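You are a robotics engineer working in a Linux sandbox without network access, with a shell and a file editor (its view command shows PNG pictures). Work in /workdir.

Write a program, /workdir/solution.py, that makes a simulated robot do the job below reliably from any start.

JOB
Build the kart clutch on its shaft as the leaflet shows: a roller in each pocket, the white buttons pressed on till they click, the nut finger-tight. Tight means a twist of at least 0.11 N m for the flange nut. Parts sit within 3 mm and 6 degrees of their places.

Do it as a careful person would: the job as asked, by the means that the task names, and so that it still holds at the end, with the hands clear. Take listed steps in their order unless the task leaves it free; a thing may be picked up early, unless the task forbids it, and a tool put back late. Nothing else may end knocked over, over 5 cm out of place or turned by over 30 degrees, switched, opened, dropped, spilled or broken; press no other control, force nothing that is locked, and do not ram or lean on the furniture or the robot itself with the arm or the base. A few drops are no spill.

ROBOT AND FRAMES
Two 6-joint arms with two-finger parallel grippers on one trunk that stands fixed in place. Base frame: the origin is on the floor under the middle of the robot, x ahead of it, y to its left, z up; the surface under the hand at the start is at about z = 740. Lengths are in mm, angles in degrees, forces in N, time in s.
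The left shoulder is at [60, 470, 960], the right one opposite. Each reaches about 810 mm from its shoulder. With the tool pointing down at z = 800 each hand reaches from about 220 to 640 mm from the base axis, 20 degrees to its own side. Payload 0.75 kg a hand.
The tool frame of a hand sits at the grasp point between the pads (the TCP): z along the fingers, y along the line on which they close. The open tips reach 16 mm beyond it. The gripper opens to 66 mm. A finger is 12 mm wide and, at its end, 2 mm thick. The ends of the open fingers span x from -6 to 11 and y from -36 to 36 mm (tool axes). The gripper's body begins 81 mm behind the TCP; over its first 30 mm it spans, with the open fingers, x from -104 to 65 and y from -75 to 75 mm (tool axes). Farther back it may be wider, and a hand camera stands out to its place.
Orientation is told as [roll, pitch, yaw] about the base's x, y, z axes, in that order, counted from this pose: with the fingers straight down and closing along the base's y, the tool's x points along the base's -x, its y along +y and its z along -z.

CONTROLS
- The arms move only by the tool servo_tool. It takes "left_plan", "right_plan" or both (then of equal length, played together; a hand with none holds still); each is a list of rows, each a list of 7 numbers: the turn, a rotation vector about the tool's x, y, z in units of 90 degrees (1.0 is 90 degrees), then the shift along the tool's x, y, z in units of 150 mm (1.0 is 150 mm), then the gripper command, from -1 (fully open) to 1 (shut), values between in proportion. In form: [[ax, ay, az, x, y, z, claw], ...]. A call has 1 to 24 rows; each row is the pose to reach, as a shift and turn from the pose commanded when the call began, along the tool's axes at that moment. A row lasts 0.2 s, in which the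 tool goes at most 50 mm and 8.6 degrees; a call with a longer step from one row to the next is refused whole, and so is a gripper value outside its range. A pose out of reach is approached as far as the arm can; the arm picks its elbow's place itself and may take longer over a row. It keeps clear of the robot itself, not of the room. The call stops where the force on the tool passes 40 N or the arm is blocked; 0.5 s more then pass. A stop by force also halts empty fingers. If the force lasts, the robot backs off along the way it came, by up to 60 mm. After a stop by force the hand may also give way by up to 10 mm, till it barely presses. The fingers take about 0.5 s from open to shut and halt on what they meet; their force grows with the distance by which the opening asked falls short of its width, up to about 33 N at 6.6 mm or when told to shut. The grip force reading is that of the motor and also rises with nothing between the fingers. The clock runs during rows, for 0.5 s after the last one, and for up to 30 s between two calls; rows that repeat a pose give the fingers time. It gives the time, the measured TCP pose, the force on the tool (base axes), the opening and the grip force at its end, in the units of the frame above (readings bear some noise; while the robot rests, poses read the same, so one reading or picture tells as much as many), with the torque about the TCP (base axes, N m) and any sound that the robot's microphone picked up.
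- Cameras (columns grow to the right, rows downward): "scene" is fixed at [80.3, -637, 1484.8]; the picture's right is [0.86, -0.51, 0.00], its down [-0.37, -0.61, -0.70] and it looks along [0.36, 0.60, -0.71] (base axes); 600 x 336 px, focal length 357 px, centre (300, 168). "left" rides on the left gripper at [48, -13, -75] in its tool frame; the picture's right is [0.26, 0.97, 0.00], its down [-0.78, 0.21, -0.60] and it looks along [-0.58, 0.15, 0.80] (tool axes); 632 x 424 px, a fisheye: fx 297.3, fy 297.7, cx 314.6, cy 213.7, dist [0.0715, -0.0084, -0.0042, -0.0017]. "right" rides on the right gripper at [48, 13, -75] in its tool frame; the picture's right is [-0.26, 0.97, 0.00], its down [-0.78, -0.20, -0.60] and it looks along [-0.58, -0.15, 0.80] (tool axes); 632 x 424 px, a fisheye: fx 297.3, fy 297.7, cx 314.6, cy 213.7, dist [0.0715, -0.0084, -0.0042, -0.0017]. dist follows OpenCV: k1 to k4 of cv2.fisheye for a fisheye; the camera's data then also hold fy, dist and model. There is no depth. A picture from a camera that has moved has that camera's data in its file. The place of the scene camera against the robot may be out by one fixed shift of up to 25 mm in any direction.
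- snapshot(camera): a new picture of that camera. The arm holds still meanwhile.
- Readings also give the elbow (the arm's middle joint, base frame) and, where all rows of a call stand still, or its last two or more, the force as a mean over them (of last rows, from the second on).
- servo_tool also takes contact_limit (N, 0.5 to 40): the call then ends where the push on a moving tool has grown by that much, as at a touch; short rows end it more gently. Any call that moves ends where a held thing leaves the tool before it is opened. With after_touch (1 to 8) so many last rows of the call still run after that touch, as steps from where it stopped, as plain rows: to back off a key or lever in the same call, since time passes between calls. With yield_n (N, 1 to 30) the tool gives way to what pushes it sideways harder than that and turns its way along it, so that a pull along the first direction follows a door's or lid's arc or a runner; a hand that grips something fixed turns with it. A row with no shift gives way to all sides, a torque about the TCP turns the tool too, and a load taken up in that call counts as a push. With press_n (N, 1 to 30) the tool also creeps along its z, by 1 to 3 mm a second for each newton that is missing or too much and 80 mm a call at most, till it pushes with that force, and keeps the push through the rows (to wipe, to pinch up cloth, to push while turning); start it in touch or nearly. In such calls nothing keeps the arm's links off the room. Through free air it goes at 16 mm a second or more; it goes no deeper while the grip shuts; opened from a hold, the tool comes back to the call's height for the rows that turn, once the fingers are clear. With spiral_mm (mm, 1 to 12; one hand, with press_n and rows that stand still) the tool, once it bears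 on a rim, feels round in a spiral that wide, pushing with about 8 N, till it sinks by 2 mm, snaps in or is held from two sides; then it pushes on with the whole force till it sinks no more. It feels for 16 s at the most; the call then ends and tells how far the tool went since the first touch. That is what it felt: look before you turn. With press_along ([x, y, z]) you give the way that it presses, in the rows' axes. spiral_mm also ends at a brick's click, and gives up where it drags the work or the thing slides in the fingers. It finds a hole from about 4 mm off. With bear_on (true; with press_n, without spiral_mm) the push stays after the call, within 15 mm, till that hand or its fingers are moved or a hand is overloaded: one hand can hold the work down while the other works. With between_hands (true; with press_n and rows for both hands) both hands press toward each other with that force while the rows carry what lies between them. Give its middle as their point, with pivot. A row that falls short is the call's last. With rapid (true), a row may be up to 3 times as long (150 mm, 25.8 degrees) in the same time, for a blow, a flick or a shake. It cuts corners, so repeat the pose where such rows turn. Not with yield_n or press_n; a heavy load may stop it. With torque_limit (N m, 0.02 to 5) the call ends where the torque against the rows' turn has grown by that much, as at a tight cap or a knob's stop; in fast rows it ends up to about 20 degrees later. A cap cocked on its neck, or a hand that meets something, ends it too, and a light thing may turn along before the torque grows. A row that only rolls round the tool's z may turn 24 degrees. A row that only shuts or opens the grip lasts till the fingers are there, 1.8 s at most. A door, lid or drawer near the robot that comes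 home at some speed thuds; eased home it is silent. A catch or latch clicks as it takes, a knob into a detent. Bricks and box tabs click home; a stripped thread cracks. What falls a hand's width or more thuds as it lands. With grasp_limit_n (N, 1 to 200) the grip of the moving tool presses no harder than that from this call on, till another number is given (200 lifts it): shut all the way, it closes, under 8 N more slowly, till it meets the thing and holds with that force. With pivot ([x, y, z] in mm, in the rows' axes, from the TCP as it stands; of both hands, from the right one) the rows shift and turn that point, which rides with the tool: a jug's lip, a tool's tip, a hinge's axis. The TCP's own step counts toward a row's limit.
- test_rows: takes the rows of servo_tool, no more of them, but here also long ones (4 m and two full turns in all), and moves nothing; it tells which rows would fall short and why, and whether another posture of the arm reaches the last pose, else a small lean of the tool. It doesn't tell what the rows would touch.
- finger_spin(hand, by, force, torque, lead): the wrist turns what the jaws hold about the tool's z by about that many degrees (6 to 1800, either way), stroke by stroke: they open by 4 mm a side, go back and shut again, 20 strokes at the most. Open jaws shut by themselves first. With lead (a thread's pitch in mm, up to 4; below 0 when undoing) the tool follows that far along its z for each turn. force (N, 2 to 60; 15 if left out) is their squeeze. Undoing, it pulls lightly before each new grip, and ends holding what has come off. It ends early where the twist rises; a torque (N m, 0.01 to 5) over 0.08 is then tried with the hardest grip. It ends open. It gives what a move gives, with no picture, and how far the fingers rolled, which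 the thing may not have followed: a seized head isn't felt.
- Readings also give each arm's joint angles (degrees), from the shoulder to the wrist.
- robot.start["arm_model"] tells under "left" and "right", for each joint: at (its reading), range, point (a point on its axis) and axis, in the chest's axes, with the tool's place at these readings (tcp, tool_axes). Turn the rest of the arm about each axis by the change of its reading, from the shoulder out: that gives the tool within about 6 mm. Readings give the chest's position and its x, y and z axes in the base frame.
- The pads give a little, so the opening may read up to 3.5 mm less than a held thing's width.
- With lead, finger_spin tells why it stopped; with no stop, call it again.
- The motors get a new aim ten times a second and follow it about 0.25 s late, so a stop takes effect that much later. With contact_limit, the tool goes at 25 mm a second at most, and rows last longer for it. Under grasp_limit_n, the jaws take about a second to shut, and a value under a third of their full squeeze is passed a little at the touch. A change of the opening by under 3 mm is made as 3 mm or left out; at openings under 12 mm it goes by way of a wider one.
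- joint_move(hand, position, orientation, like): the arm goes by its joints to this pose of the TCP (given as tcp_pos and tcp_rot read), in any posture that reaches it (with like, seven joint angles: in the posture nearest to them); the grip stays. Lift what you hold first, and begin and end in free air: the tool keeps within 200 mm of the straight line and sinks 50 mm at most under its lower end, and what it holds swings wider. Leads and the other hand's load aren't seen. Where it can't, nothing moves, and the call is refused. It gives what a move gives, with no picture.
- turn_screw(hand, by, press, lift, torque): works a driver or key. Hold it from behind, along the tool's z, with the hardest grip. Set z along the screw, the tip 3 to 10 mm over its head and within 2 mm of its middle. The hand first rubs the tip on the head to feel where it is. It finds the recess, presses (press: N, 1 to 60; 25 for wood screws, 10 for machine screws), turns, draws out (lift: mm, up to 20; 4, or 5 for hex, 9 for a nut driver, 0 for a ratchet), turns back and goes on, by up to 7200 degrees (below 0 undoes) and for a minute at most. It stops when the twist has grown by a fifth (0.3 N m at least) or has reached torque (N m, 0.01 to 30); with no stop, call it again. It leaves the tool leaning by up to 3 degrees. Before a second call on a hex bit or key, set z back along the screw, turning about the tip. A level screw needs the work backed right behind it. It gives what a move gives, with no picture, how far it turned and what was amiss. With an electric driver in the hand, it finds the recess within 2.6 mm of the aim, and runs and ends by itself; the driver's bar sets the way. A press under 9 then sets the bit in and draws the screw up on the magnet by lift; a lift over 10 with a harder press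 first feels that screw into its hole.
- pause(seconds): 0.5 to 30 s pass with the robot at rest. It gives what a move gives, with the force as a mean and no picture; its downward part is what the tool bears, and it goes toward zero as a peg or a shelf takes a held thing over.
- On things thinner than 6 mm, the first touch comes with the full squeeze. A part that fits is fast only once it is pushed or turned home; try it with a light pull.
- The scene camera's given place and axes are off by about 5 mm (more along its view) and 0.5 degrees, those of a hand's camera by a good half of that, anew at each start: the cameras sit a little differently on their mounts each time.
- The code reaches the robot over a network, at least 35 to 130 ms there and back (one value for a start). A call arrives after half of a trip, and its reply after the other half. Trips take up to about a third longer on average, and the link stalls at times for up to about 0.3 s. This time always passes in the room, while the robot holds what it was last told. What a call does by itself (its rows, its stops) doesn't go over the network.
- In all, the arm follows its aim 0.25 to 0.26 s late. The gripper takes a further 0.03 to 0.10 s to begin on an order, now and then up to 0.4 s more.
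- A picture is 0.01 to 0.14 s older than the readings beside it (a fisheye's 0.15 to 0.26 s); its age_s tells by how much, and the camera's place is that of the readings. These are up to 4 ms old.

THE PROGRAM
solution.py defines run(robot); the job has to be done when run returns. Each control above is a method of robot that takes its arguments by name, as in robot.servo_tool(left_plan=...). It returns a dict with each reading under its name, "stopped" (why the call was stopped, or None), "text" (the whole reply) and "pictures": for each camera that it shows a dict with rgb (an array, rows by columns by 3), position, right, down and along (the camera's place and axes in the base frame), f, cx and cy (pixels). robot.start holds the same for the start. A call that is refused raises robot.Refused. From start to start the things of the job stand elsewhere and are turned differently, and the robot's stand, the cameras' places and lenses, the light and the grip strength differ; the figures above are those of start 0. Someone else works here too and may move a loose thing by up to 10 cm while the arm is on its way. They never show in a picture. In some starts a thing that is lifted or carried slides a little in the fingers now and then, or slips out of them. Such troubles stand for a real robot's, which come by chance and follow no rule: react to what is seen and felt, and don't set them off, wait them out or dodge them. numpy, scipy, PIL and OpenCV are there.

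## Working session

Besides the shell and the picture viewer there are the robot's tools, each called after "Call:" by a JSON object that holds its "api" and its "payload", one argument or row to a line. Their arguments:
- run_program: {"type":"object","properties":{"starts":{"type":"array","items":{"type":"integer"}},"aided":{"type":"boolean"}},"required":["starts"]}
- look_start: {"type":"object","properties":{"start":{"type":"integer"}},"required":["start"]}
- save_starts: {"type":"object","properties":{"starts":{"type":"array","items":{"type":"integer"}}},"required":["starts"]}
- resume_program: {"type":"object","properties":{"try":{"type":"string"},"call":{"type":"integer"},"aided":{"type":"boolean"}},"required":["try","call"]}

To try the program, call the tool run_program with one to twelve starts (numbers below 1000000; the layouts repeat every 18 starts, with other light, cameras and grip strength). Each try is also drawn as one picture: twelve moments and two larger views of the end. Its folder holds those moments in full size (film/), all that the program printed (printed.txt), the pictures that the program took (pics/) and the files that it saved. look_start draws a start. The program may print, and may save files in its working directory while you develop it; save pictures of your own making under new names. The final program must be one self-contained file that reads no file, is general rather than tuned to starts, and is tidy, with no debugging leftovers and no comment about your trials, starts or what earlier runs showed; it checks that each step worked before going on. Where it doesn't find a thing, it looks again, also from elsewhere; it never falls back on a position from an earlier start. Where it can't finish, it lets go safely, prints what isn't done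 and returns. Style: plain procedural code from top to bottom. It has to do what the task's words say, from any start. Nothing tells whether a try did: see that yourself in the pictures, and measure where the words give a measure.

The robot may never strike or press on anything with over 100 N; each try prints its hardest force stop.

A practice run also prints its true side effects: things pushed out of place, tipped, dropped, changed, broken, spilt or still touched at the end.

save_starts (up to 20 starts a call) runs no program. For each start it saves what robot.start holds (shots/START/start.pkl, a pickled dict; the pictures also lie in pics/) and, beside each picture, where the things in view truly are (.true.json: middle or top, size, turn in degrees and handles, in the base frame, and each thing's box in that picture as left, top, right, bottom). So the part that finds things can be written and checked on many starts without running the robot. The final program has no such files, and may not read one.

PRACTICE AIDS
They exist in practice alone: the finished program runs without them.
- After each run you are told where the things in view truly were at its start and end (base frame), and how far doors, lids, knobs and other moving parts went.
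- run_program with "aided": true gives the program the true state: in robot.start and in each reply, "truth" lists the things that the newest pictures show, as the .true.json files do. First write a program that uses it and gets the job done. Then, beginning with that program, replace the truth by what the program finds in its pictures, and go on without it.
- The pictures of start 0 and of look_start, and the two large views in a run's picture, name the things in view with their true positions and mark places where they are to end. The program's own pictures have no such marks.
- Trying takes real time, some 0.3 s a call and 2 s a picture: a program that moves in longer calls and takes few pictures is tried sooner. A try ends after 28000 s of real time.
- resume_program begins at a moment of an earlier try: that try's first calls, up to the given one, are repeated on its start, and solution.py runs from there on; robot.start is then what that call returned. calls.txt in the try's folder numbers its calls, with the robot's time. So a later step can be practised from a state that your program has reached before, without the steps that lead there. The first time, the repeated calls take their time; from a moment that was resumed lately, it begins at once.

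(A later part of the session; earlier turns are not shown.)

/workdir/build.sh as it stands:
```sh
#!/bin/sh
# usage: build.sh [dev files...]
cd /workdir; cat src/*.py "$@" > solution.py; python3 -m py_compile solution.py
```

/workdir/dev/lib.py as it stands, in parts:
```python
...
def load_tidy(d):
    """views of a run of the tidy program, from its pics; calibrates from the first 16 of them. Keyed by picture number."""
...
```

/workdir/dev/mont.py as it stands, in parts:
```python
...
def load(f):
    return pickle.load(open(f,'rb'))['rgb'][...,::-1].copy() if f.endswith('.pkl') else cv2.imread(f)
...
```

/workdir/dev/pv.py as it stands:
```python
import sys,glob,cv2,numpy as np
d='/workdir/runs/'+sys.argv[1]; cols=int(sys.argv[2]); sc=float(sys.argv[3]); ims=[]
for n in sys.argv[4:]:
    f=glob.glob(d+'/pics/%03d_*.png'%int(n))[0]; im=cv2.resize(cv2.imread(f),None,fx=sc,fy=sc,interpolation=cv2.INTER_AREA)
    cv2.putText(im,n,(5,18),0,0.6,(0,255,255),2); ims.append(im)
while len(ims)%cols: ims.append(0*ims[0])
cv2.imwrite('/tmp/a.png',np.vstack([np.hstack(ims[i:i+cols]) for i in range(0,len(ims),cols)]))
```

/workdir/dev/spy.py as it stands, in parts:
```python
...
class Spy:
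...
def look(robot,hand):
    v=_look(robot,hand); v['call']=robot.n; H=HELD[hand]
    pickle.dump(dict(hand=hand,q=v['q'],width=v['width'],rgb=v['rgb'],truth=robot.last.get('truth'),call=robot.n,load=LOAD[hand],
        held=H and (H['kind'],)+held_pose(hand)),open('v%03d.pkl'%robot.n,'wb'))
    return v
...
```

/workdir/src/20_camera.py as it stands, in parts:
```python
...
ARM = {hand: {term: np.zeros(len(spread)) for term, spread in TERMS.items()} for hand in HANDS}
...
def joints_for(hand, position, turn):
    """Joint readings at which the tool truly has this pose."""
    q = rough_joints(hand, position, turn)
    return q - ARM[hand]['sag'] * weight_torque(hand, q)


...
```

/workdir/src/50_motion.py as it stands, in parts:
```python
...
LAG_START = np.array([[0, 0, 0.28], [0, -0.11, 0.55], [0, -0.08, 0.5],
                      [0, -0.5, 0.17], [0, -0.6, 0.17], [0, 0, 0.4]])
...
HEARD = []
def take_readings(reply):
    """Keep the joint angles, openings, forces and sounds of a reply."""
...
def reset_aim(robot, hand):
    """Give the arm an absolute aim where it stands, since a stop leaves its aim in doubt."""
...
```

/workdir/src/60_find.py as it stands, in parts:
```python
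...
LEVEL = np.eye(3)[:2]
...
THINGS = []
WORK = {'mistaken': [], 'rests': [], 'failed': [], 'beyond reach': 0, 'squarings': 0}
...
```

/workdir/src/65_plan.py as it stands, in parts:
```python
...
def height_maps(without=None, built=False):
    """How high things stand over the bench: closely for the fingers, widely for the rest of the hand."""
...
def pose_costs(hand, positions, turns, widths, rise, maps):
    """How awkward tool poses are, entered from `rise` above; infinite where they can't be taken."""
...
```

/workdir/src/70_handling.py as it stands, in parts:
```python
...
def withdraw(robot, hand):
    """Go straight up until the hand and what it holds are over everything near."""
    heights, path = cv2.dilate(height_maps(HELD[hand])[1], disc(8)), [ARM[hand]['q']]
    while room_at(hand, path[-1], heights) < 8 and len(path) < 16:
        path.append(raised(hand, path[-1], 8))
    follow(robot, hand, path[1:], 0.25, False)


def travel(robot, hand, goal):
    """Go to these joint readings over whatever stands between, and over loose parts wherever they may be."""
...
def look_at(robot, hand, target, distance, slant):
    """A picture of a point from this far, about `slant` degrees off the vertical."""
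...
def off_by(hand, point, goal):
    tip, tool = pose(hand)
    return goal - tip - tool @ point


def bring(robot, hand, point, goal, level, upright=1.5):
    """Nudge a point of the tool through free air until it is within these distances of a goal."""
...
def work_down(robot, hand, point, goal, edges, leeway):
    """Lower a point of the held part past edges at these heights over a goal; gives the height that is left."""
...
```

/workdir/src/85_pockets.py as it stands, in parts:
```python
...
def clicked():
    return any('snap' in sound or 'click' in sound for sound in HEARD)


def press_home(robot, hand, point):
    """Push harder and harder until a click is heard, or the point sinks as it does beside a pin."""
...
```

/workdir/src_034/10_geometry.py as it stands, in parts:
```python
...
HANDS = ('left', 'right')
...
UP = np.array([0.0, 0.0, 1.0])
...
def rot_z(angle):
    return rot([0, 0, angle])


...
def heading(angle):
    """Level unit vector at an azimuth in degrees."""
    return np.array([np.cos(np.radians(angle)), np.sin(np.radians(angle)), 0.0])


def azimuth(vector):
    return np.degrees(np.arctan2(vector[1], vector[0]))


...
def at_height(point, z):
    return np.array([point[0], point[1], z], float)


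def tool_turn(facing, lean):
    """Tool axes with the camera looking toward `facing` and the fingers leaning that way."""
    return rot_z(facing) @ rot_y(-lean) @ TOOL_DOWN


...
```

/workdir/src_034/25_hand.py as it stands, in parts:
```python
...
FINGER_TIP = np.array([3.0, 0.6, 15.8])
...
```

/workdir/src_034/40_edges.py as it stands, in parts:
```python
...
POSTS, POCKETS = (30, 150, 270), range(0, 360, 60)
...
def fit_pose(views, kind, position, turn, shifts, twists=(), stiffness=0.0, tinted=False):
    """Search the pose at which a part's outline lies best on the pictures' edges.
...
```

```bash
cd /workdir && awk '/snug/{f=1} f' runs/030_start101/dbg.txt | grep -v "fits\|hole\|spot" | head -50 | cut -c1-160; cat runs/030_start101/printed.txt; cat dev/t11d.py | head -60
```

```text
94 snug right [ -2.4 -17.6  51.3  29.7] 1.57
94 snug right [-2.7 -6.   2.1  0. ] -24.24
94 == button right 7.64 shift 47/51 102/51
97 sight button [-0.   2.8  0. ] 3.20 90.00 0.44 1.00
98 bring 0 [-1.   0.7 -0. ]
101 down [-2.8 -0.3 -6.8] [2.2 0.8 0.8]
101 SETBACK the fingers met something over the button
105 snug right [ -7.3 -22.   48.   30.6] -0.15
105 snug right [-2.7 -6.   2.1  0. ] -24.24
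105 == button right 8.36 shift 46/47 98/47
108 sight button [-0.1 -1.   0. ] 3.12 90.00 0.49 1.00
111 bring 2 [ 0.7 -0.5  0.2]
114 down [-1.2 -0.5 -3. ] [-2.7 -2.   4.7]
115 gripped 0.00
116 SETBACK the grip on the button missed
120 snug right [ -3.9 -17.4  50.3  30. ] 0.06
120 snug right [-2.7 -6.   2.1  0. ] -24.24
120 == button right 8.44 shift 48/50 102/50
123 sight button [1.3 3.5 0. ] 17.22 90.00 0.45 1.00
123 snug right [  7.3 -13.3  43.5  27.1] 2.32
123 snug right [  3.3 -21.8 -34.9  -8. ] 0.98
123 == button right 6.54 shift 35/43 106/43
126 sight button [-1.4 -2.1  0. ] 0.92 90.00 0.54 1.00
129 SETBACK the right hand bears on something
133 snug right [ 1.3 16.8  2.6  0. ] -24.24
133 snug right [-7.2 -0.2  2.2  0.1] -24.24
133 == fixed sheave left 2.35 fit -90/45 -45/45
139 sight fixed sheave [ 0.5 -0.1  0. ] 0.00 0.00 0.48 0.82
140 bring 0 [-0.3 -0.5 -1.1]
142 down [-0.1 -0.3 -0.3] [0.2 0.  1.2]
143 gripped 23.60
145 in hand [0.4 0.1 0. ] 0.38
149 regrip 0 [-0.1  0.1  0. ] [-0.1  0.1  0. ] -0.90 [44. 48. 50.]
156 bring 6 [ 1.3 -1.   3. ]
157 sink 89.02 5.50 [  0.5  -0.2 -78.7] [-4.7  5.  -2.5]
158 sink 78.66 8.66 [ -1.2   2.  -72.1] [ 0.9 -0.6 -1.5]
159 sink 72.09 5.50 [ -0.4  -0.2 -66.2] [-1.6  2.2 -1.4]
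160 sink 66.20 13.00 [ -0.9  -0.1 -52.7] [-4.2  5.1 -2. ]
161 sink 52.69 13.00 [ -0.5  -0.  -42.3] [-4.1  5.1 -0.8]
162 sink 42.33 13.00 [ -0.8  -0.  -39. ] [-16.2  18.4   6.6]
163 sink 39.03 13.00 [ -0.8   0.2 -38.8] [-19.5  21.5  10.4]
167 felt [  0.1  -0.1 -31.4] [-0.1  0.  -3.1]
168 sink 31.36 13.00 [ -1.   -0.7 -15.2] [ 0.9 -1.5 -1. ]
169 sink 15.18 13.00 [-0.8  0.2 -2.4] [-3.2  3.7 -1.4]
170 sink 2.45 5.50 [-0.8  0.7 -0.3] [-4.7  5.4  1. ]
176 on shaft fixed sheave [-0.  -0.2  1. ] 0.46 [63. 58. 29. 27. 21. 25. 25. 19. 21. 17. 24. 23.]
176 ## done fixed sheave cpu 7 t 445.80
176 == idler left 2.54 fit 15/45 -60/45
179 sight idler [-0.4  0.3  0. ] 0.00 0.00 0.62 1.00
181 bring 1 [ 0.4 -1.   0.3]
calibration: 2981 marks, misfit 0.34 mm
setback: the fingers met something over the button
setback: the grip on the button missed
setback: the right hand bears on something
setback: the grip on the sliding sheave missed
setback: the sliding sheave is not where it was
setback: no grip on the button is within reach
setback: no grip on the button is within reach
setback: no grip on the button is within reach
setback: no grip on the button is within reach
setback: no grip on the button is within reach
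setback: no grip on the button is within reach
setback: no grip on the button is within reach
setback: no grip on the button is within reach
not done: button, ramp plate, washer, nut
exec(open('/workdir/dev/lib.py').read())
from scipy.optimize import differential_evolution
S=pickle.load(open('runs/028_start11/s60.pkl','rb')); ARM.update(S['ARM']); WORK.update(S['WORK']); THINGS[:]=S['THINGS']
b=max(loose('button'),key=lambda t:t['position'][0]); ax=WORK['axis']; b['position']=np.array([625,-37.5,746.5]); print(b['position'],azimuth(b['turn'][:,2]),ax)
def box(x,y,z,s=6):
    P=lattice(*[np.linspace(a,c,int(abs(c-a)/s)+2) for a,c in (x,y,z)]); e=np.zeros(len(P),bool)
    for k,(a,c) in enumerate((x,y,z)): e|=(P[:,k]==a)|(P[:,k]==c)
    return P[e]
BODY=np.vstack([box((-22,22),(-75,75),(-102,-78)),box((42,63),(-22,22),(-92,-72)),box((-108,-38),(-24,24),(-135,-100))])
def dist(P):
    r=np.linalg.norm((P-ax)[:,:2],axis=1); z=P[:,2]-TABLE
    cyl=lambda r,R,H:np.maximum(r-R,z-H)
    o=np.abs(P-ax)[:,:2]; jig=np.maximum((o-JIG_SIZE/2).max(1),z-16)
    return dict(shaft=np.minimum(cyl(r,8.5,112),cyl(r,6,126)).min(),collar=cyl(r,22,30).min(),jig=jig.min(),bolt=cyl(np.linalg.norm(o-BOLT,axis=1),8,22).min(),table=z.min())
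axis=b['turn'][:,2]
def margins(x,hand,h,op):
    off,lean,tilt,shift=x; f=azimuth(axis)+off
    R=rot(tilt*heading(f))@tool_turn(f,lean); corner=FINGER_TIP+[5,0,0]
    upv=unit(np.cross(axis,R[:,1])); upv*=np.sign(upv[2])
    p=b['position']+shift*axis+h*upv-R@corner
    q=joints_for(hand,p,R); F=dist(p+both_fingers(op)@R.T); B=dist(p+BODY@R.T)
    J=np.minimum(q-JOINT_LOW,JOINT_HIGH-q)
    return dict(q1=(70-q[1])*3,q2=(q[2]-14)*1,qw=J[3:].min()+8,fjig=min(F['jig'],F['bolt'])*2+2,ftable=F['table']*2+2,fshaft=F['shaft'],bshaft=B['shaft'],blow=min(B['jig'],B['bolt'],B['collar'],B['table'])),q,R
for h in (-1,1,2.5):
  for op in (16,20):
    r=differential_evolution(lambda x:-min(margins(x,'right',h,op)[0].values()),[(-30,30),(20,65),(-45,45),(-8,7)],seed=1,maxiter=30,popsize=12,tol=1e-3,polish=False)
    m,q,R=margins(r.x,'right',h,op); print(h,op,r.x.round(),{k:float(round(v,1)) for k,v in m.items()},q.round(1),flush=True)
```

```bash
cd /workdir && cat > /tmp/b.py <<'E'
import glob,pickle,collections,re,numpy as np
for d in sorted(glob.glob('runs/031_start*')+glob.glob('runs/029_start*')):
    fs=sorted(glob.glob(d+'/v*.pkl'),key=lambda f:int(f.split('/v')[-1][:-4]))
    snaps=[int(l.split()[0]) for l in open(d+'/dbg.txt') if '!!' in l and 'snap' in l]
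    snaps=[n for n,k,kw,r,*_ in pickle.load(open(d+'/log.pkl','rb')) if 'snap' in str(r.get('heard','')) or 'click' in str(r.get('heard',''))]
    out=[]
    for f in fs:
        n=int(f.split('/v')[-1][:-4])
        if not snaps or n<snaps[0]-25: continue
        v=pickle.load(open(f,'rb'))
        z=[(t['foot_top_z'][0]-800,t['centre'][2]-800,t['foot_top_z'][1]-800) for t in v['truth'] or [] if 'button' in t['name'] and 835<t['centre'][2]<843]
        s='/'.join('%d'%a[1] for a in z)
        if z and (not out or out[-1].split(':')[1]!=s): out.append('%d:%s'%(n,s))
    print(d[5:],snaps,' '.join(out))
E
python3 /tmp/b.py; python3 - <<'E'
import pickle,collections,glob
c=collections.Counter()
for f in glob.glob('/workdir/runs/031_start*/log.pkl'):
    for n,k,kw,r,*_ in pickle.load(open(f,'rb')):
        if r.get('heard'): c[str(r['heard'])[:90]]+=1
print(c.most_common(12))
E
```

```text
029_start38 [447, 525, 600] 442:40 457:39 518:40/39 532:39/39 597:39/40/39 607:39/39/39
029_start42 [414] 412:39 568:39/42 586:39 647:39/37 698:39 763:39/38 791:39 856:39/41 886:39 916:39/38 948:39 974:39/37 1004:39
029_start44 [514, 564, 624] 509:40 521:39 560:39/40 571:39/39 619:40/39/39 634:39/39/39
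029_start46 [497, 528, 567] 492:40 504:39 524:40/39 535:39/39 563:40/39/40 574:39/39/39
029_start49 [451, 521, 579] 448:40 461:39 517:39/40 528:39/39 572:39/39/40 586:39/39/39
029_start50 [397, 447, 482] 394:40 404:39 442:39/40 454:39/39 479:39/39/40 489:39/39/39
029_start51 [445, 498, 538] 442:41 452:39 495:40/39 508:39/39 535:39/40/39 545:39/39/39
029_start52 [377, 436, 490] 372:40 384:39 428:39/40 443:39/39 485:39/39/40 497:39/39/39
029_start53 [493, 573, 678] 488:41 503:39 565:39/40 580:39/39 620:39/39/40 649:39/39 671:39/39/40 685:39/39/39
029_start55 [453, 489, 526] 445:40 460:39 482:40/39 496:39/39 519:39/39/39
031_start137 [457, 504, 554] 451:40 464:39 501:42/39 511:39/39 532:39 542:39/39 550:39/40/39 564:39/39/39
031_start24 [438, 481, 534] 433:39 475:39/39 530:39/40/39 541:39/39/39 636:39/39 747:39/39/39
031_start28 [460, 491, 528] 455:40 467:39 488:39/39 525:39/40/39 535:39/39/39
031_start36 [390, 471, 520] 384:39 466:39/40 478:39/39 514:40/39/39 527:39/39/39
031_start41 [439, 474, 524] 434:40 446:39 470:40/39 481:39/39 520:39/39/40 531:39/39/39
031_start45 [417, 453, 512] 412:40 424:39 447:40/39 463:39/39 503:39/39/40 519:39/39/39
031_start56 [436, 541, 593] 429:40 446:39 486:40/39 514:39 537:40/39 548:39/39 589:40/40/39 600:39/39/39
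031_start57 [455, 491, 551] 449:40 462:39 484:39/40 498:39/39 545:41/41/39 558:39/39/39
031_start58 [388, 442, 499] 385:40 395:39 437:39/40 452:39/39 494:39/39/40 506:39/39/39
031_start61 [419, 475, 567] 415:40 426:39 468:42/39 485:39/39 542:39 561:40/39 577:39/39/39 581:39/39 605:39/39/39 608:39/39 617:39/39/39 632:39/39 641:39/39/39
031_start67 [476, 619, 677] 473:40 486:39 511:40/39 539:39 596:37/39 600:39 613:40/39 629:39/39 673:39/39/40 684:39/39/39 741:39/39 756:39/39/39 759:39/39 774:39/39/39 778:39/39 793:39/39/39 797:39/39 815:39/39/39 839:39/39 890:39/39/39
031_start84 [425, 505, 560] 419:40 435:39 488:39/40 492:39 512:39/39 554:39/40/39 570:39/39/39
[('snap', 36), ('thud', 1)]
```

```bash
cd /workdir && L=$(ls runs/034_start201/pics/*.png | sed 's#.*/##;s/_.*//' | tail -42 | tr '\n' ' '); echo $L; python3 dev/pv.py 034_start201 7 0.31 $L; grep -v "servo_tool\|snapshot" runs/034_start201/calls.txt | head -20
```

```text
476 483 488 495 508 512 517 523 530 545 549 554 559 572 577 582 589 599 603 608 612 624 627 633 641 645 653 656 666 671 677 690 693 696 700 706 724 730 741 746 749 852
1 0.8 s joint_move
2 1.7 s joint_move
623 1532.3 s joint_move
626 1540.3 s joint_move
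654 1618.2 s joint_move
784 1982.4 s joint_move
790 1992.8 s joint_move
```

View /tmp/a.png

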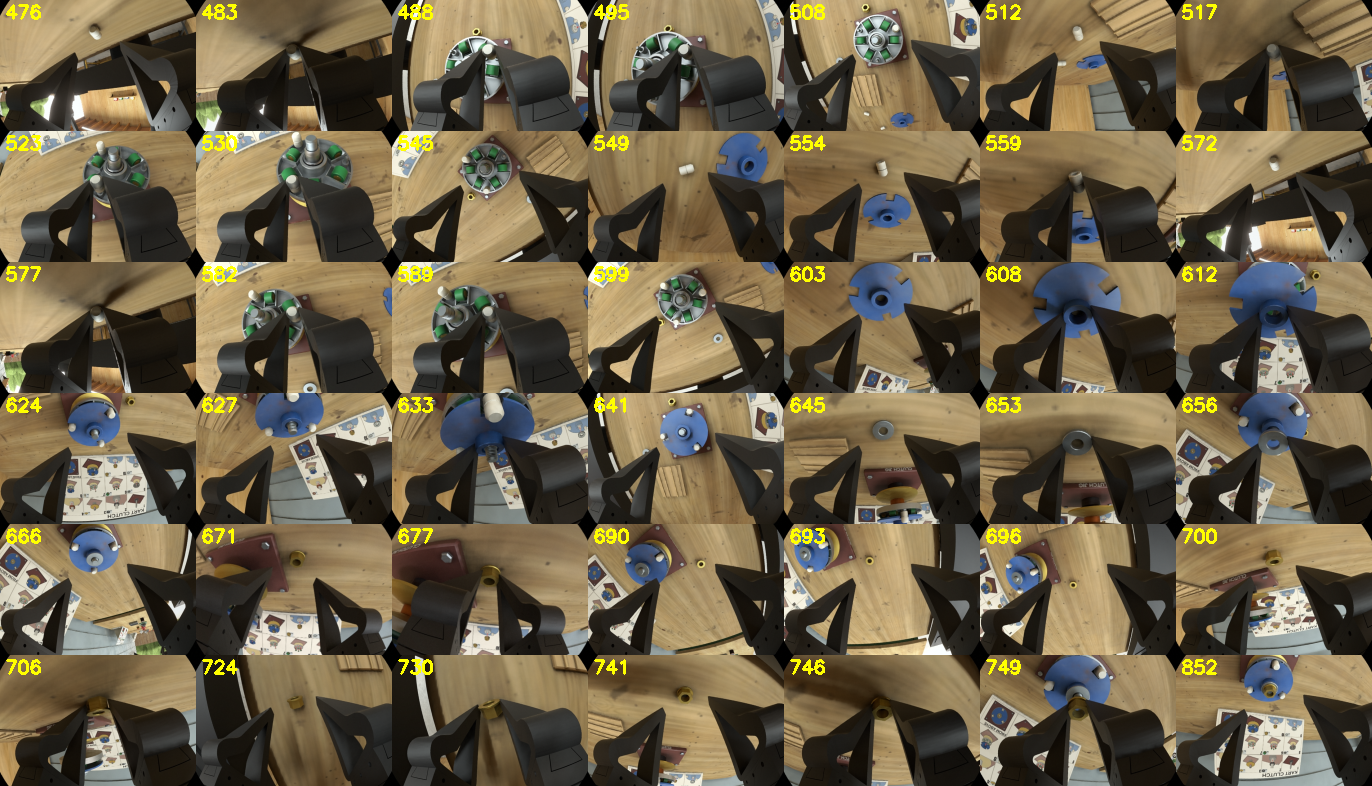

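```bash
cd /workdir && cat > /tmp/t.py <<'E'
exec(open('/workdir/dev/lib.py').read())
def dbg(*a): pass
V=load_tidy('runs/034_start201'); print(WORK['axis'])
v=V[852]; p,R,s=fit_pose([v],'ramp plate',WORK['axis']+98*UP,rot_z(30),3*LEVEL,[10*UP]); print(p,azimuth(R[:,0]),s)
E
python3 /tmp/t.py; cat > dev/x15.py <<'E'

import traceback
def show(robot,tag):
    look(robot,'right')
    print(tag,[(t['name'][:9],t['centre'],t['tilt'],t['foot_top_z']) for t in robot.last.get('truth') or [] if t['centre'][2]>800 and ('button' in t['name'] or 'sliding' in t['name'] or 'ramp' in t['name'])])
def run(robot):
    robot=Spy(robot)
    c=pickle.load(open('/workdir/runs/034_start201/cal.pkl','rb')); ARM.update(c[0]); WORK.update(c[1])
    take_readings(robot.start)
    for hand in HANDS:
        ARM[hand].update(claw=-1.0, lag=LAG_START.copy(), doubt=np.array([np.diag(s ** 2) for s in np.abs(LAG_START) * 0.25 + [0.1, 0, 0]])); reset_aim(robot,hand)
    ax=WORK['axis']; THINGS[:]=[dict(kind=k,position=ax+z*UP,turn=rot_z(30),fitted=True,lost=False) for k,z in (('fixed sheave',40),('sliding sheave',66),('ramp plate',98))]
    try:
        v=look_at(robot,'right',ax+100*UP,190,30); show(robot,'before')
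        top=ax+41.6*heading(179)+109.5*UP
        turns=[tool_turn(f,l) for f in range(0,360,15) for l in (0,10,20)]
        pos=np.array([top+2*UP-T@FINGER_TIP for T in turns]); k=pose_costs('right',pos,np.array(turns),np.zeros(len(turns)),25,height_maps()).argmin()
        ARM['right']['claw']=1.0
        travel(robot,'right',joints_for('right',pos[k]+12*UP,turns[k])); bring(robot,'right',FINGER_TIP,top+8*UP,0.8)
        work_down(robot,'right',FINGER_TIP,top-3*UP,[],9); HEARD.clear(); press_home(robot,'right',FINGER_TIP)
        print('clicked',clicked(),off_by('right',FINGER_TIP,top))
        withdraw(robot,'right'); look_at(robot,'right',ax+100*UP,190,30); show(robot,'after')
    except Exception as e: print(traceback.format_exc())
E
./build.sh dev/spy.py dev/x15.py
```

```text
[ 502.95 -107.8   740.  ]
[ 502.54 -108.64  838.  ] 29.920315389760045 0.5576898559547785
```

Call:
{"api": "resume_program", "payload": {
  "try": "034_start201",
  "call": 792,
  "aided": true
}}

```text
start 201: the program ran to its end; ended at 2049 s after 27 calls; force stops 0; side effects: none; picture: runs/035_start201/film.png
truly, at the start (base frame, mm): shaft spacer middle [365.0, 81.0, 745.0], turned 37.0 degrees; fixed sheave middle [506.0, 87.0, 769.0], turned 11.0 degrees; idler bushing middle [278.0, 166.0, 747.0], turned 137.0 degrees; sliding sheave middle [644.0, 225.0, 756.0], turned 97.0 degrees; roller weight middle [372.0, -226.0, 757.0], turned -4.0 degrees; roller weight middle [369.0, -268.0, 757.0], turned -4.0 degrees; roller weight middle [365.0, -310.0, 757.0], turned -4.0 degrees; roller weight middle [422.0, -230.0, 757.0], turned -4.0 degrees; roller weight middle [418.0, -272.0, 757.0], turned -4.0 degrees; roller weight middle [415.0, -314.0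, 757.0], turned -4.0 degrees; ramp plate middle [498.0, -446.0, 748.0], turned -84.0 degrees; thick washer middle [340.0, -143.0, 742.0], turned 9.0 degrees; slide button middle [626.0, -76.0, 746.0], turned -150.0 degrees; slide button middle [362.0, -374.0, 746.0], turned 146.0 degrees; slide button middle [406.0, -477.0, 746.0], turned 28.0 degrees; flange nut middle [475.0, -9.0, 747.0], turned 72.0 degrees
truly, at the end (base frame, mm): shaft spacer middle [496.0, -110.0, 775.0], turned 55.0 degrees; fixed sheave middle [496.0, -110.0, 809.0], turned -13.0 degrees; idler bushing middle [496.0, -111.0, 799.0], turned 158.0 degrees; sliding sheave middle [496.0, -110.0, 822.0], turned 145.0 degrees; roller weight middle [500.0, -77.0, 827.0], turned -96.0 degrees; roller weight middle [465.0, -124.0, 827.0], turned 26.0 degrees; roller weight middle [523.0, -128.0, 827.0], turned -36.0 degrees; roller weight middle [526.0, -96.0, 827.0], turned 25.0 degrees; roller weight middle [470.0, -90.0, 827.0], turned 145.0 degrees; roller weight middle [492.0, -146.0, 827.0], turned 85.0 degrees; ramp plate middle [495.0, -110.0, 846.0], turned -94.0 degrees; thick washer middle [496.0, -110.0, 856.0], turned 59.0 degrees; slide button middle [521.0, -76.0, 839.0], turned -30.0 degrees; slide button middle [454.0, -106.0, 840.0], turned -163.0 degrees; slide button middle [514.0, -148.0, 839.0], turned -130.0 degrees; flange nut middle [495.0, -110.0, 866.0], turned 77.0 degrees
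before [('sliding s', [495.0, -110.0, 822.0], 0, [806.0, 838.0]), ('ramp plat', [495.0, -110.0, 846.0], 0, [838.0, 854.0]), ('slide but', [518.0, -75.0, 839.0], 0, [828.0, 849.0]), ('slide but', [453.0, -108.0, 840.0], 1, [829.0, 851.0]), ('slide but', [515.0, -147.0, 839.0], 0, [828.0, 849.0])]
clicked False [-0.2 -1.1 -0.3]
after [('sliding s', [496.0, -110.0, 822.0], 0, [806.0, 838.0]), ('ramp plat', [495.0, -110.0, 846.0], 0, [838.0, 854.0]), ('slide but', [521.0, -76.0, 839.0], 0, [828.0, 849.0]), ('slide but', [454.0, -106.0, 840.0], 1, [829.0, 851.0]), ('slide but', [514.0, -148.0, 839.0], 0, [828.0, 849.0])]
```

```bash
cd /workdir; cat runs/035_start201/dbg.txt | cut -c1-120 | tail -22; cat > /tmp/t.py <<'E'
exec(open('/workdir/dev/lib.py').read())
def dbg(*a): pass
V=load_tidy('runs/034_start201'); ax=WORK['axis']
snaps=[int(l.split()[0]) for l in open('runs/034_start201/calls.txt') if 'snapshot' in l]; call=dict(zip(sorted(V),snaps))
print({k:v for k,v in call.items() if k>470})
ims=[]
for n in (495,508,523,530,545,582,589,599,612,624,627,633,641,656,666,690,696,749,852):
    v=V[n]; v['clear'][:]=1; kind,z=('sliding sheave',66) if n<620 else ('ramp plate',98)
    p,R,s=max((fit_pose([v],kind,ax+z*UP,rot_z(y),3.5*LEVEL,[32*UP]) for y in (0,60)),key=lambda f:f[2]); out=[]
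    for a in POSTS:
        b=at_height(p,839)+R@(41.6*heading(a)); q,_,t=fit_pose([v],'button',b,np.eye(3),[4*UP,.4*LEVEL[0],.4*LEVEL[1]])
        out.append('az%4.0f z%.1f (%.2f)'%(azimuth(b-p),q[2]-839,t))
    print(n,call[n],'%.2f'%s,sorted(out))
E
python3 /tmp/t.py
```

```text
9 bring 1 [0.2 0.9 1.5]
10 sink 9.53 11.53 [-0.3 -0.4 -4. ] [-5.  -3.7  6. ]
11 sink 3.98 5.98 [-0.8 -1.  -3.5] [-4.4 -3.5  6.7]
12 press 4.00 [0.6 0.6 0.3] [-4.  -3.1  5.7]
13 press 8.00 [0.6 0.6 0.5] [-0.5 -0.4 12.2]
14 press 12.00 [0.5 0.9 0.7] [ 1.1  0.4 17.2]
15 press 16.00 [0.5 0.9 0.7] [ 0.3  0.2 20.7]
16 press 20.00 [0.6 0.9 0.7] [-3.2 -3.  22.3]
17 press 24.00 [0.6 0.9 0.9] [-2.6 -2.6 26.2]
18 press 28.00 [0.6 0.9 0.9] [-1.1 -0.8 30.2]
19 press 32.00 [0.4 1.  1.1] [-2.6 -1.9 32.8]
20 press 35.45 [0.4 0.7 1.2] [-2.6 -2.4 37.7]
{473: 419, 476: 422, 483: 429, 488: 434, 495: 440, 508: 453, 512: 457, 517: 462, 523: 467, 530: 474, 545: 489, 549: 493, 554: 497, 559: 502, 572: 515, 577: 520, 582: 524, 589: 531, 599: 541, 603: 545, 608: 550, 612: 554, 624: 565, 627: 568, 633: 574, 641: 582, 645: 586, 653: 593, 656: 596, 666: 606, 671: 611, 677: 617, 690: 629, 693: 632, 696: 635, 700: 639, 706: 645, 724: 662, 730: 668, 741: 679, 746: 684, 749: 687, 852: 787}
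495 440 0.40 ['az  19 z4.0 (0.52)', 'az 139 z-4.0 (0.20)', 'az-101 z-0.0 (0.10)']
508 453 0.64 ['az  17 z4.0 (0.61)', 'az 137 z-4.0 (0.34)', 'az-103 z-1.9 (0.39)']
523 467 0.38 ['az  17 z2.6 (0.52)', 'az 137 z-3.3 (0.31)', 'az-103 z2.7 (0.25)']
530 474 0.36 ['az  17 z2.2 (0.55)', 'az 137 z3.4 (0.54)', 'az-103 z2.9 (0.23)']
545 489 0.57 ['az  20 z2.1 (0.55)', 'az 140 z4.0 (0.48)', 'az-100 z-3.3 (0.30)']
582 524 0.33 ['az  20 z1.3 (0.55)', 'az 140 z4.0 (0.13)', 'az-100 z0.6 (0.37)']
589 531 0.31 ['az  22 z0.8 (0.33)', 'az -98 z3.3 (0.38)', 'az 142 z0.4 (0.13)']
599 541 0.56 ['az  20 z3.3 (0.61)', 'az 140 z0.7 (0.45)', 'az-100 z4.0 (0.65)']
612 554 0.13 ['az -13 z4.0 (0.13)', 'az 107 z-4.0 (0.16)', 'az-133 z4.0 (0.03)']
624 565 0.55 ['az  20 z2.7 (0.43)', 'az 140 z4.0 (0.48)', 'az-100 z1.8 (0.49)']
627 568 0.51 ['az  20 z1.9 (0.36)', 'az 140 z2.1 (0.53)', 'az-100 z1.5 (0.35)']
633 574 0.35 ['az  20 z-2.2 (0.08)', 'az 140 z2.0 (0.32)', 'az-100 z2.7 (0.17)']
641 582 0.63 ['az  60 z4.0 (0.55)', 'az -60 z2.8 (0.70)', 'az 180 z4.0 (0.36)']
656 596 0.41 ['az  60 z-0.5 (0.15)', 'az -60 z-1.1 (0.47)', 'az-180 z4.0 (0.45)']
666 606 0.53 ['az  60 z2.0 (0.45)', 'az -60 z0.6 (0.59)', 'az-180 z4.0 (0.46)']
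690 629 0.46 ['az  60 z0.4 (0.18)', 'az -60 z-0.2 (0.43)', 'az 180 z3.1 (0.54)']
696 635 0.46 ['az  60 z3.2 (0.42)', 'az -60 z0.3 (0.46)', 'az-180 z2.9 (0.56)']
749 687 0.39 ['az  60 z4.0 (0.20)', 'az -60 z-0.7 (0.48)', 'az-180 z4.0 (0.46)']
852 787 0.56 ['az  60 z2.9 (0.44)', 'az -60 z0.2 (0.47)', 'az-180 z3.9 (0.52)']
```

```bash
cd /workdir; cat > /tmp/b.py <<'E'
exec(open('/workdir/dev/lib.py').read())
for d in sorted(glob.glob('runs/031_start*')+glob.glob('runs/029_start*')):
    L=pickle.load(open(d+'/log.pkl','rb'))
    for i,(n,k,kw,r,*_) in enumerate(L):
        if 'snap' in str(r.get('heard','')):
            h='left' if 'left_plan' in kw else 'right'
            F=lambda r:r.get(h+'_mean force',r[h+'_contact_force'])
            Z=lambda r:r[h+'_tcp_pos'][2]
            j=i
            while L[j][1]=='servo_tool' and L[j-1][1]!='snapshot' and L[j][0]==L[j-1][0]+1: j-=1
            z0=Z(L[j-1][3])
            print(d[5:],n,'click F %.0f dz %.1f |'%(F(r)[2],Z(r)-z0),' | '.join('F%s dz %.1f w%.0f'%(np.round(F(L[i+m][3])).astype(int),Z(L[i+m][3])-z0,L[i+m][3][h+'_width']) for m in (1,2,3)))
E
python3 /tmp/b.py; awk '$1>=467 && $1<=490' runs/034_start201/calls.txt | tr '\n' ';'
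```

```text
029_start38 447 click F 22 dz -5.3 | F[-2  3 -1] dz -3.7 w12 | F[1 0 0] dz -3.3 w12 | F[0 0 0] dz -3.5 w21
029_start38 525 click F 28 dz -5.9 | F[-1  0 -1] dz -4.0 w12 | F[-1  0  1] dz -3.9 w12 | F[0 2 0] dz -4.2 w21
029_start38 600 click F 13 dz -3.1 | F[0 0 1] dz -2.2 w12 | F[0 0 0] dz -2.0 w12 | F[0 0 0] dz -2.3 w21
029_start42 414 click F 11 dz -3.2 | F[0 1 2] dz -2.0 w12 | F[ 0 -1  2] dz -2.0 w12 | F[ 0 -2  1] dz -2.5 w21
029_start44 514 click F 22 dz -4.1 | F[1 0 0] dz -3.2 w12 | F[-1 -2  1] dz -3.1 w12 | F[0 0 1] dz -2.5 w21
029_start44 564 click F 18 dz -2.8 | F[1 2 1] dz -2.0 w12 | F[1 0 2] dz -1.8 w12 | F[-1 -1  0] dz -1.9 w21
029_start44 624 click F 23 dz -3.7 | F[ 1 -1  2] dz -3.1 w12 | F[ 1 -2  0] dz -2.8 w12 | F[ 3 -2  0] dz -2.8 w21
029_start46 497 click F 20 dz -4.3 | F[ 1  1 -1] dz -3.1 w12 | F[-1 -1 -1] dz -3.1 w12 | F[-1  0  0] dz -2.9 w21
029_start46 528 click F 18 dz -3.7 | F[1 0 1] dz -2.2 w12 | F[2 1 0] dz -2.1 w12 | F[1 1 0] dz -2.1 w21
029_start46 567 click F 19 dz -3.0 | F[1 1 0] dz -2.1 w12 | F[1 1 0] dz -2.0 w12 | F[ 1  1 -1] dz -1.8 w21
029_start49 451 click F 16 dz -4.6 | F[-1 -1  1] dz -3.2 w12 | F[2 1 0] dz -2.9 w12 | F[3 3 0] dz -3.4 w21
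029_start49 521 click F 18 dz -2.3 | F[-1  0  1] dz -1.8 w12 | F[-2  2  1] dz -1.8 w12 | F[-2  2  0] dz -1.9 w21
029_start49 579 click F 25 dz -10.0 | F[ 1 -2 -4] dz -6.3 w12 | F[ 0  0 -1] dz -6.4 w12 | F[-1  1  0] dz -6.1 w21
029_start50 397 click F 14 dz -3.6 | F[0 0 0] dz -1.9 w12 | F[-1  0 -1] dz -1.8 w12 | F[-2 -1  0] dz -1.6 w21
029_start50 447 click F 20 dz -3.1 | F[2 1 0] dz -2.4 w12 | F[1 1 0] dz -2.2 w12 | F[0 1 0] dz -2.0 w21
029_start50 482 click F 15 dz -2.6 | F[ 0  1 -1] dz -1.2 w12 | F[-1 -2 -1] dz -1.1 w12 | F[-1 -1 -1] dz -1.1 w21
029_start51 445 click F 14 dz -4.3 | F[ 0  0 -2] dz -3.0 w12 | F[ 2  3 -1] dz -2.9 w12 | F[ 1  3 -1] dz -2.8 w21
029_start51 498 click F 15 dz -3.5 | F[ 2 -4  1] dz -2.3 w12 | F[ 2 -4  1] dz -2.3 w12 | F[0 0 0] dz -2.3 w21
029_start51 538 click F 14 dz -3.2 | F[2 1 1] dz -2.1 w12 | F[2 2 1] dz -2.1 w12 | F[1 1 0] dz -2.1 w21
029_start52 377 click F 26 dz -3.9 | F[ 0 -1 -1] dz -2.3 w12 | F[-2 -1 -1] dz -2.4 w12 | F[-2 -1  0] dz -3.2 w21
029_start52 436 click F 31 dz -6.6 | F[ 1  1 -3] dz -5.1 w12 | F[ 0 -1 -2] dz -5.2 w12 | F[0 0 0] dz -5.1 w21
029_start52 490 click F 22 dz -3.4 | F[ 0  0 -1] dz -2.4 w12 | F[1 0 0] dz -2.3 w12 | F[-2  0  0] dz -2.7 w21
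029_start53 493 click F 25 dz -4.7 | F[-3  2  0] dz -3.3 w12 | F[-5  4  1] dz -3.2 w12 | F[-4  3  1] dz -0.1 w21
029_start53 573 click F 33 dz -5.2 | F[ 1  1 -2] dz -3.3 w12 | F[-2 -3 -1] dz -3.4 w12 | F[ 0  1 -1] dz -3.3 w21
029_start53 678 click F 28 dz -4.8 | F[3 2 0] dz -3.3 w12 | F[-1 -1  0] dz -3.2 w12 | F[ 0  0 -1] dz -3.6 w21
029_start55 453 click F 31 dz -5.2 | F[ 1  1 -1] dz -3.9 w12 | F[-1  0  0] dz -3.7 w12 | F[1 1 0] dz -3.4 w21
029_start55 489 click F 30 dz -5.5 | F[-1  0 -3] dz -3.7 w12 | F[-1  0 -1] dz -3.8 w12 | F[0 0 0] dz -3.7 w21
029_start55 526 click F 29 dz -3.6 | F[1 1 0] dz -2.7 w12 | F[0 0 0] dz -2.6 w12 | F[-1  0 -1] dz -2.6 w21
031_start137 457 click F 26 dz -3.6 | F[ 2  2 -2] dz -2.1 w12 | F[ 1 -1 -1] dz -2.1 w12 | F[0 0 0] dz -1.9 w21
031_start137 504 click F 14 dz -5.1 | F[1 1 1] dz -4.2 w12 | F[0 0 1] dz -4.0 w12 | F[2 1 0] dz -3.8 w21
031_start137 554 click F 19 dz -3.2 | F[ 1 -1  2] dz -1.8 w12 | F[ 0 -1  2] dz -1.6 w12 | F[-4  3  0] dz -2.5 w21
031_start24 438 click F 22 dz -2.6 | F[ 1  3 -1] dz -2.1 w12 | F[ 0  0 -1] dz -2.2 w12 | F[-1 -4  0] dz -2.3 w21
031_start24 481 click F 24 dz -3.0 | F[0 2 1] dz -2.5 w12 | F[-1  2  1] dz -2.1 w12 | F[-1 -2  0] dz -2.4 w21
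031_start24 534 click F 18 dz -3.4 | F[ 1 -2  1] dz -2.0 w12 | F[-1  2  1] dz -1.9 w12 | F[-1  2  0] dz -2.3 w21
031_start28 460 click F 22 dz -4.2 | F[3 6 0] dz -2.6 w12 | F[2 4 0] dz -2.6 w12 | F[ 2  3 -1] dz -2.7 w21
031_start28 491 click F 15 dz -3.0 | F[ 0 -1 -1] dz -1.6 w12 | F[ 1  0 -2] dz -1.5 w12 | F[ 1  2 -1] dz -1.5 w21
031_start28 528 click F 13 dz -3.4 | F[ 3  2 -1] dz -2.2 w11 | F[0 0 0] dz -2.2 w11 | F[ 2  1 -1] dz -2.2 w20
031_start36 390 click F 24 dz -3.6 | F[0 0 1] dz -1.7 w12 | F[-2 -1  0] dz -1.5 w12 | F[-2 -2  0] dz -1.4 w21
031_start36 471 click F 23 dz -4.1 | F[ 0  0 -1] dz -2.5 w12 | F[ 0  1 -1] dz -2.4 w12 | F[1 2 0] dz -2.0 w21
031_start36 520 click F 25 dz -4.1 | F[1 1 0] dz -2.7 w12 | F[0 0 1] dz -2.5 w12 | F[1 2 0] dz -2.1 w21
031_start41 439 click F 24 dz -3.7 | F[-1 -1  1] dz -2.8 w12 | F[-1  0  1] dz -2.7 w12 | F[-3 -1  0] dz -2.4 w21
031_start41 474 click F 19 dz -3.5 | F[ 1  1 -3] dz -2.0 w12 | F[ 1  1 -2] dz -2.1 w12 | F[ 1  0 -1] dz -2.0 w21
031_start41 524 click F 19 dz -3.0 | F[ 1  1 -2] dz -1.6 w12 | F[ 0  0 -1] dz -1.5 w12 | F[-1  0  0] dz -1.7 w21
031_start45 417 click F 21 dz -4.5 | F[1 1 0] dz -3.4 w12 | F[1 1 0] dz -3.3 w12 | F[ 2  2 -1] dz -3.8 w21
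031_start45 453 click F 25 dz -4.4 | F[ 1 -1  0] dz -2.9 w12 | F[0 0 0] dz -2.6 w12 | F[-1  1  0] dz -1.8 w21
031_start45 512 click F 33 dz -7.4 | F[ 4  2 -2] dz -6.5 w12 | F[0 0 0] dz -6.3 w12 | F[0 0 0] dz -5.5 w21
031_start56 436 click F 28 dz -4.9 | F[ 2 -1  1] dz -3.4 w12 | F[0 0 2] dz -3.5 w12 | F[ 2 -1  0] dz -3.5 w21
031_start56 541 click F 17 dz -4.4 | F[2 0 0] dz -2.8 w12 | F[2 2 0] dz -2.7 w12 | F[-2  0  0] dz -2.6 w21
031_start56 593 click F 22 dz -2.9 | F[-1 -1 -1] dz -1.1 w12 | F[ 0 -2 -1] dz -1.2 w12 | F[0 1 0] dz -1.1 w21
031_start57 455 click F 25 dz -2.5 | F[2 0 0] dz -2.8 w12 | F[0 0 0] dz -2.4 w12 | F[-1  0  0] dz -2.1 w21
031_start57 491 click F 31 dz -4.2 | F[ 2  2 -2] dz -3.1 w12 | F[ 0 -1 -1] dz -3.2 w12 | F[ 0  1 -1] dz -2.8 w21
031_start57 551 click F 27 dz -2.0 | F[1 1 1] dz -1.7 w12 | F[0 0 1] dz -1.5 w12 | F[0 1 0] dz -1.5 w21
031_start58 388 click F 15 dz -3.3 | F[1 1 0] dz -1.8 w12 | F[ 0 -2  0] dz -1.7 w12 | F[-1 -1  0] dz -1.3 w21
031_start58 442 click F 21 dz -3.8 | F[0 1 2] dz -2.5 w12 | F[1 1 0] dz -2.3 w12 | F[-1  2  0] dz -2.1 w21
031_start58 499 click F 20 dz -3.5 | F[1 1 1] dz -2.5 w12 | F[-2 -1  1] dz -2.4 w12 | F[-1  0  0] dz -2.4 w21
031_start61 419 click F 19 dz -3.2 | F[1 3 0] dz -1.8 w12 | F[1 1 0] dz -1.7 w12 | F[1 2 0] dz -1.4 w21
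031_start61 475 click F 28 dz -6.2 | F[ 1 -2 -1] dz -3.8 w12 | F[1 0 0] dz -3.7 w12 | F[ 1 -1 -1] dz -3.9 w21
031_start61 567 click F 25 dz -3.8 | F[ 2 -3  2] dz -2.5 w12 | F[1 1 0] dz -2.2 w12 | F[-2  5  0] dz -1.7 w21
031_start67 476 click F 14 dz -3.1 | F[1 1 2] dz -2.2 w12 | F[1 1 0] dz -2.0 w12 | F[2 1 0] dz -2.0 w21
031_start67 619 click F 25 dz -4.3 | F[ 1  3 -1] dz -3.0 w12 | F[-2 -4  0] dz -2.9 w12 | F[-1 -2  0] dz -1.8 w21
031_start67 677 click F 18 dz -4.0 | F[ 2 -1  0] dz -2.7 w12 | F[-4  1  0] dz -2.5 w12 | F[-4  2  0] dz -2.2 w21
031_start84 425 click F 27 dz -4.7 | F[ 1  0 -1] dz -3.3 w12 | F[-1 -2 -1] dz -3.3 w12 | F[-2 -1  0] dz -3.1 w21
031_start84 505 click F 27 dz -10.6 | F[ 4 -5 -4] dz -8.3 w12 | F[-2  5 -3] dz -8.3 w12 | F[0 0 0] dz -7.2 w21
031_start84 560 click F 25 dz -4.3 | F[2 2 0] dz -2.4 w12 | F[-2 -2  1] dz -2.3 w12 | F[-2 -2  0] dz -2.5 w21
467 1188.0 s snapshot;468 1191.3 s servo_tool;469 1193.7 s servo_tool;470 1196.4 s servo_tool;471 1199.0 s servo_tool;472 1201.7 s servo_tool;473 1202.7 s servo_tool;474 1202.8 s snapshot;475 1205.1 s servo_tool;476 1207.0 s servo_tool;477 1208.8 s servo_tool;478 1210.6 s servo_tool;479 1212.5 s servo_tool;480 1214.3 s servo_tool;481 1216.2 s servo_tool;482 1218.0 s servo_tool;483 1219.8 s servo_tool;484 1220.9 s servo_tool;485 1222.5 s servo_tool;486 1225.8 s servo_tool;487 1230.4 s servo_tool;488 1231.4 s servo_tool;489 1231.5 s snapshot;490 1239.3 s servo_tool;
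```

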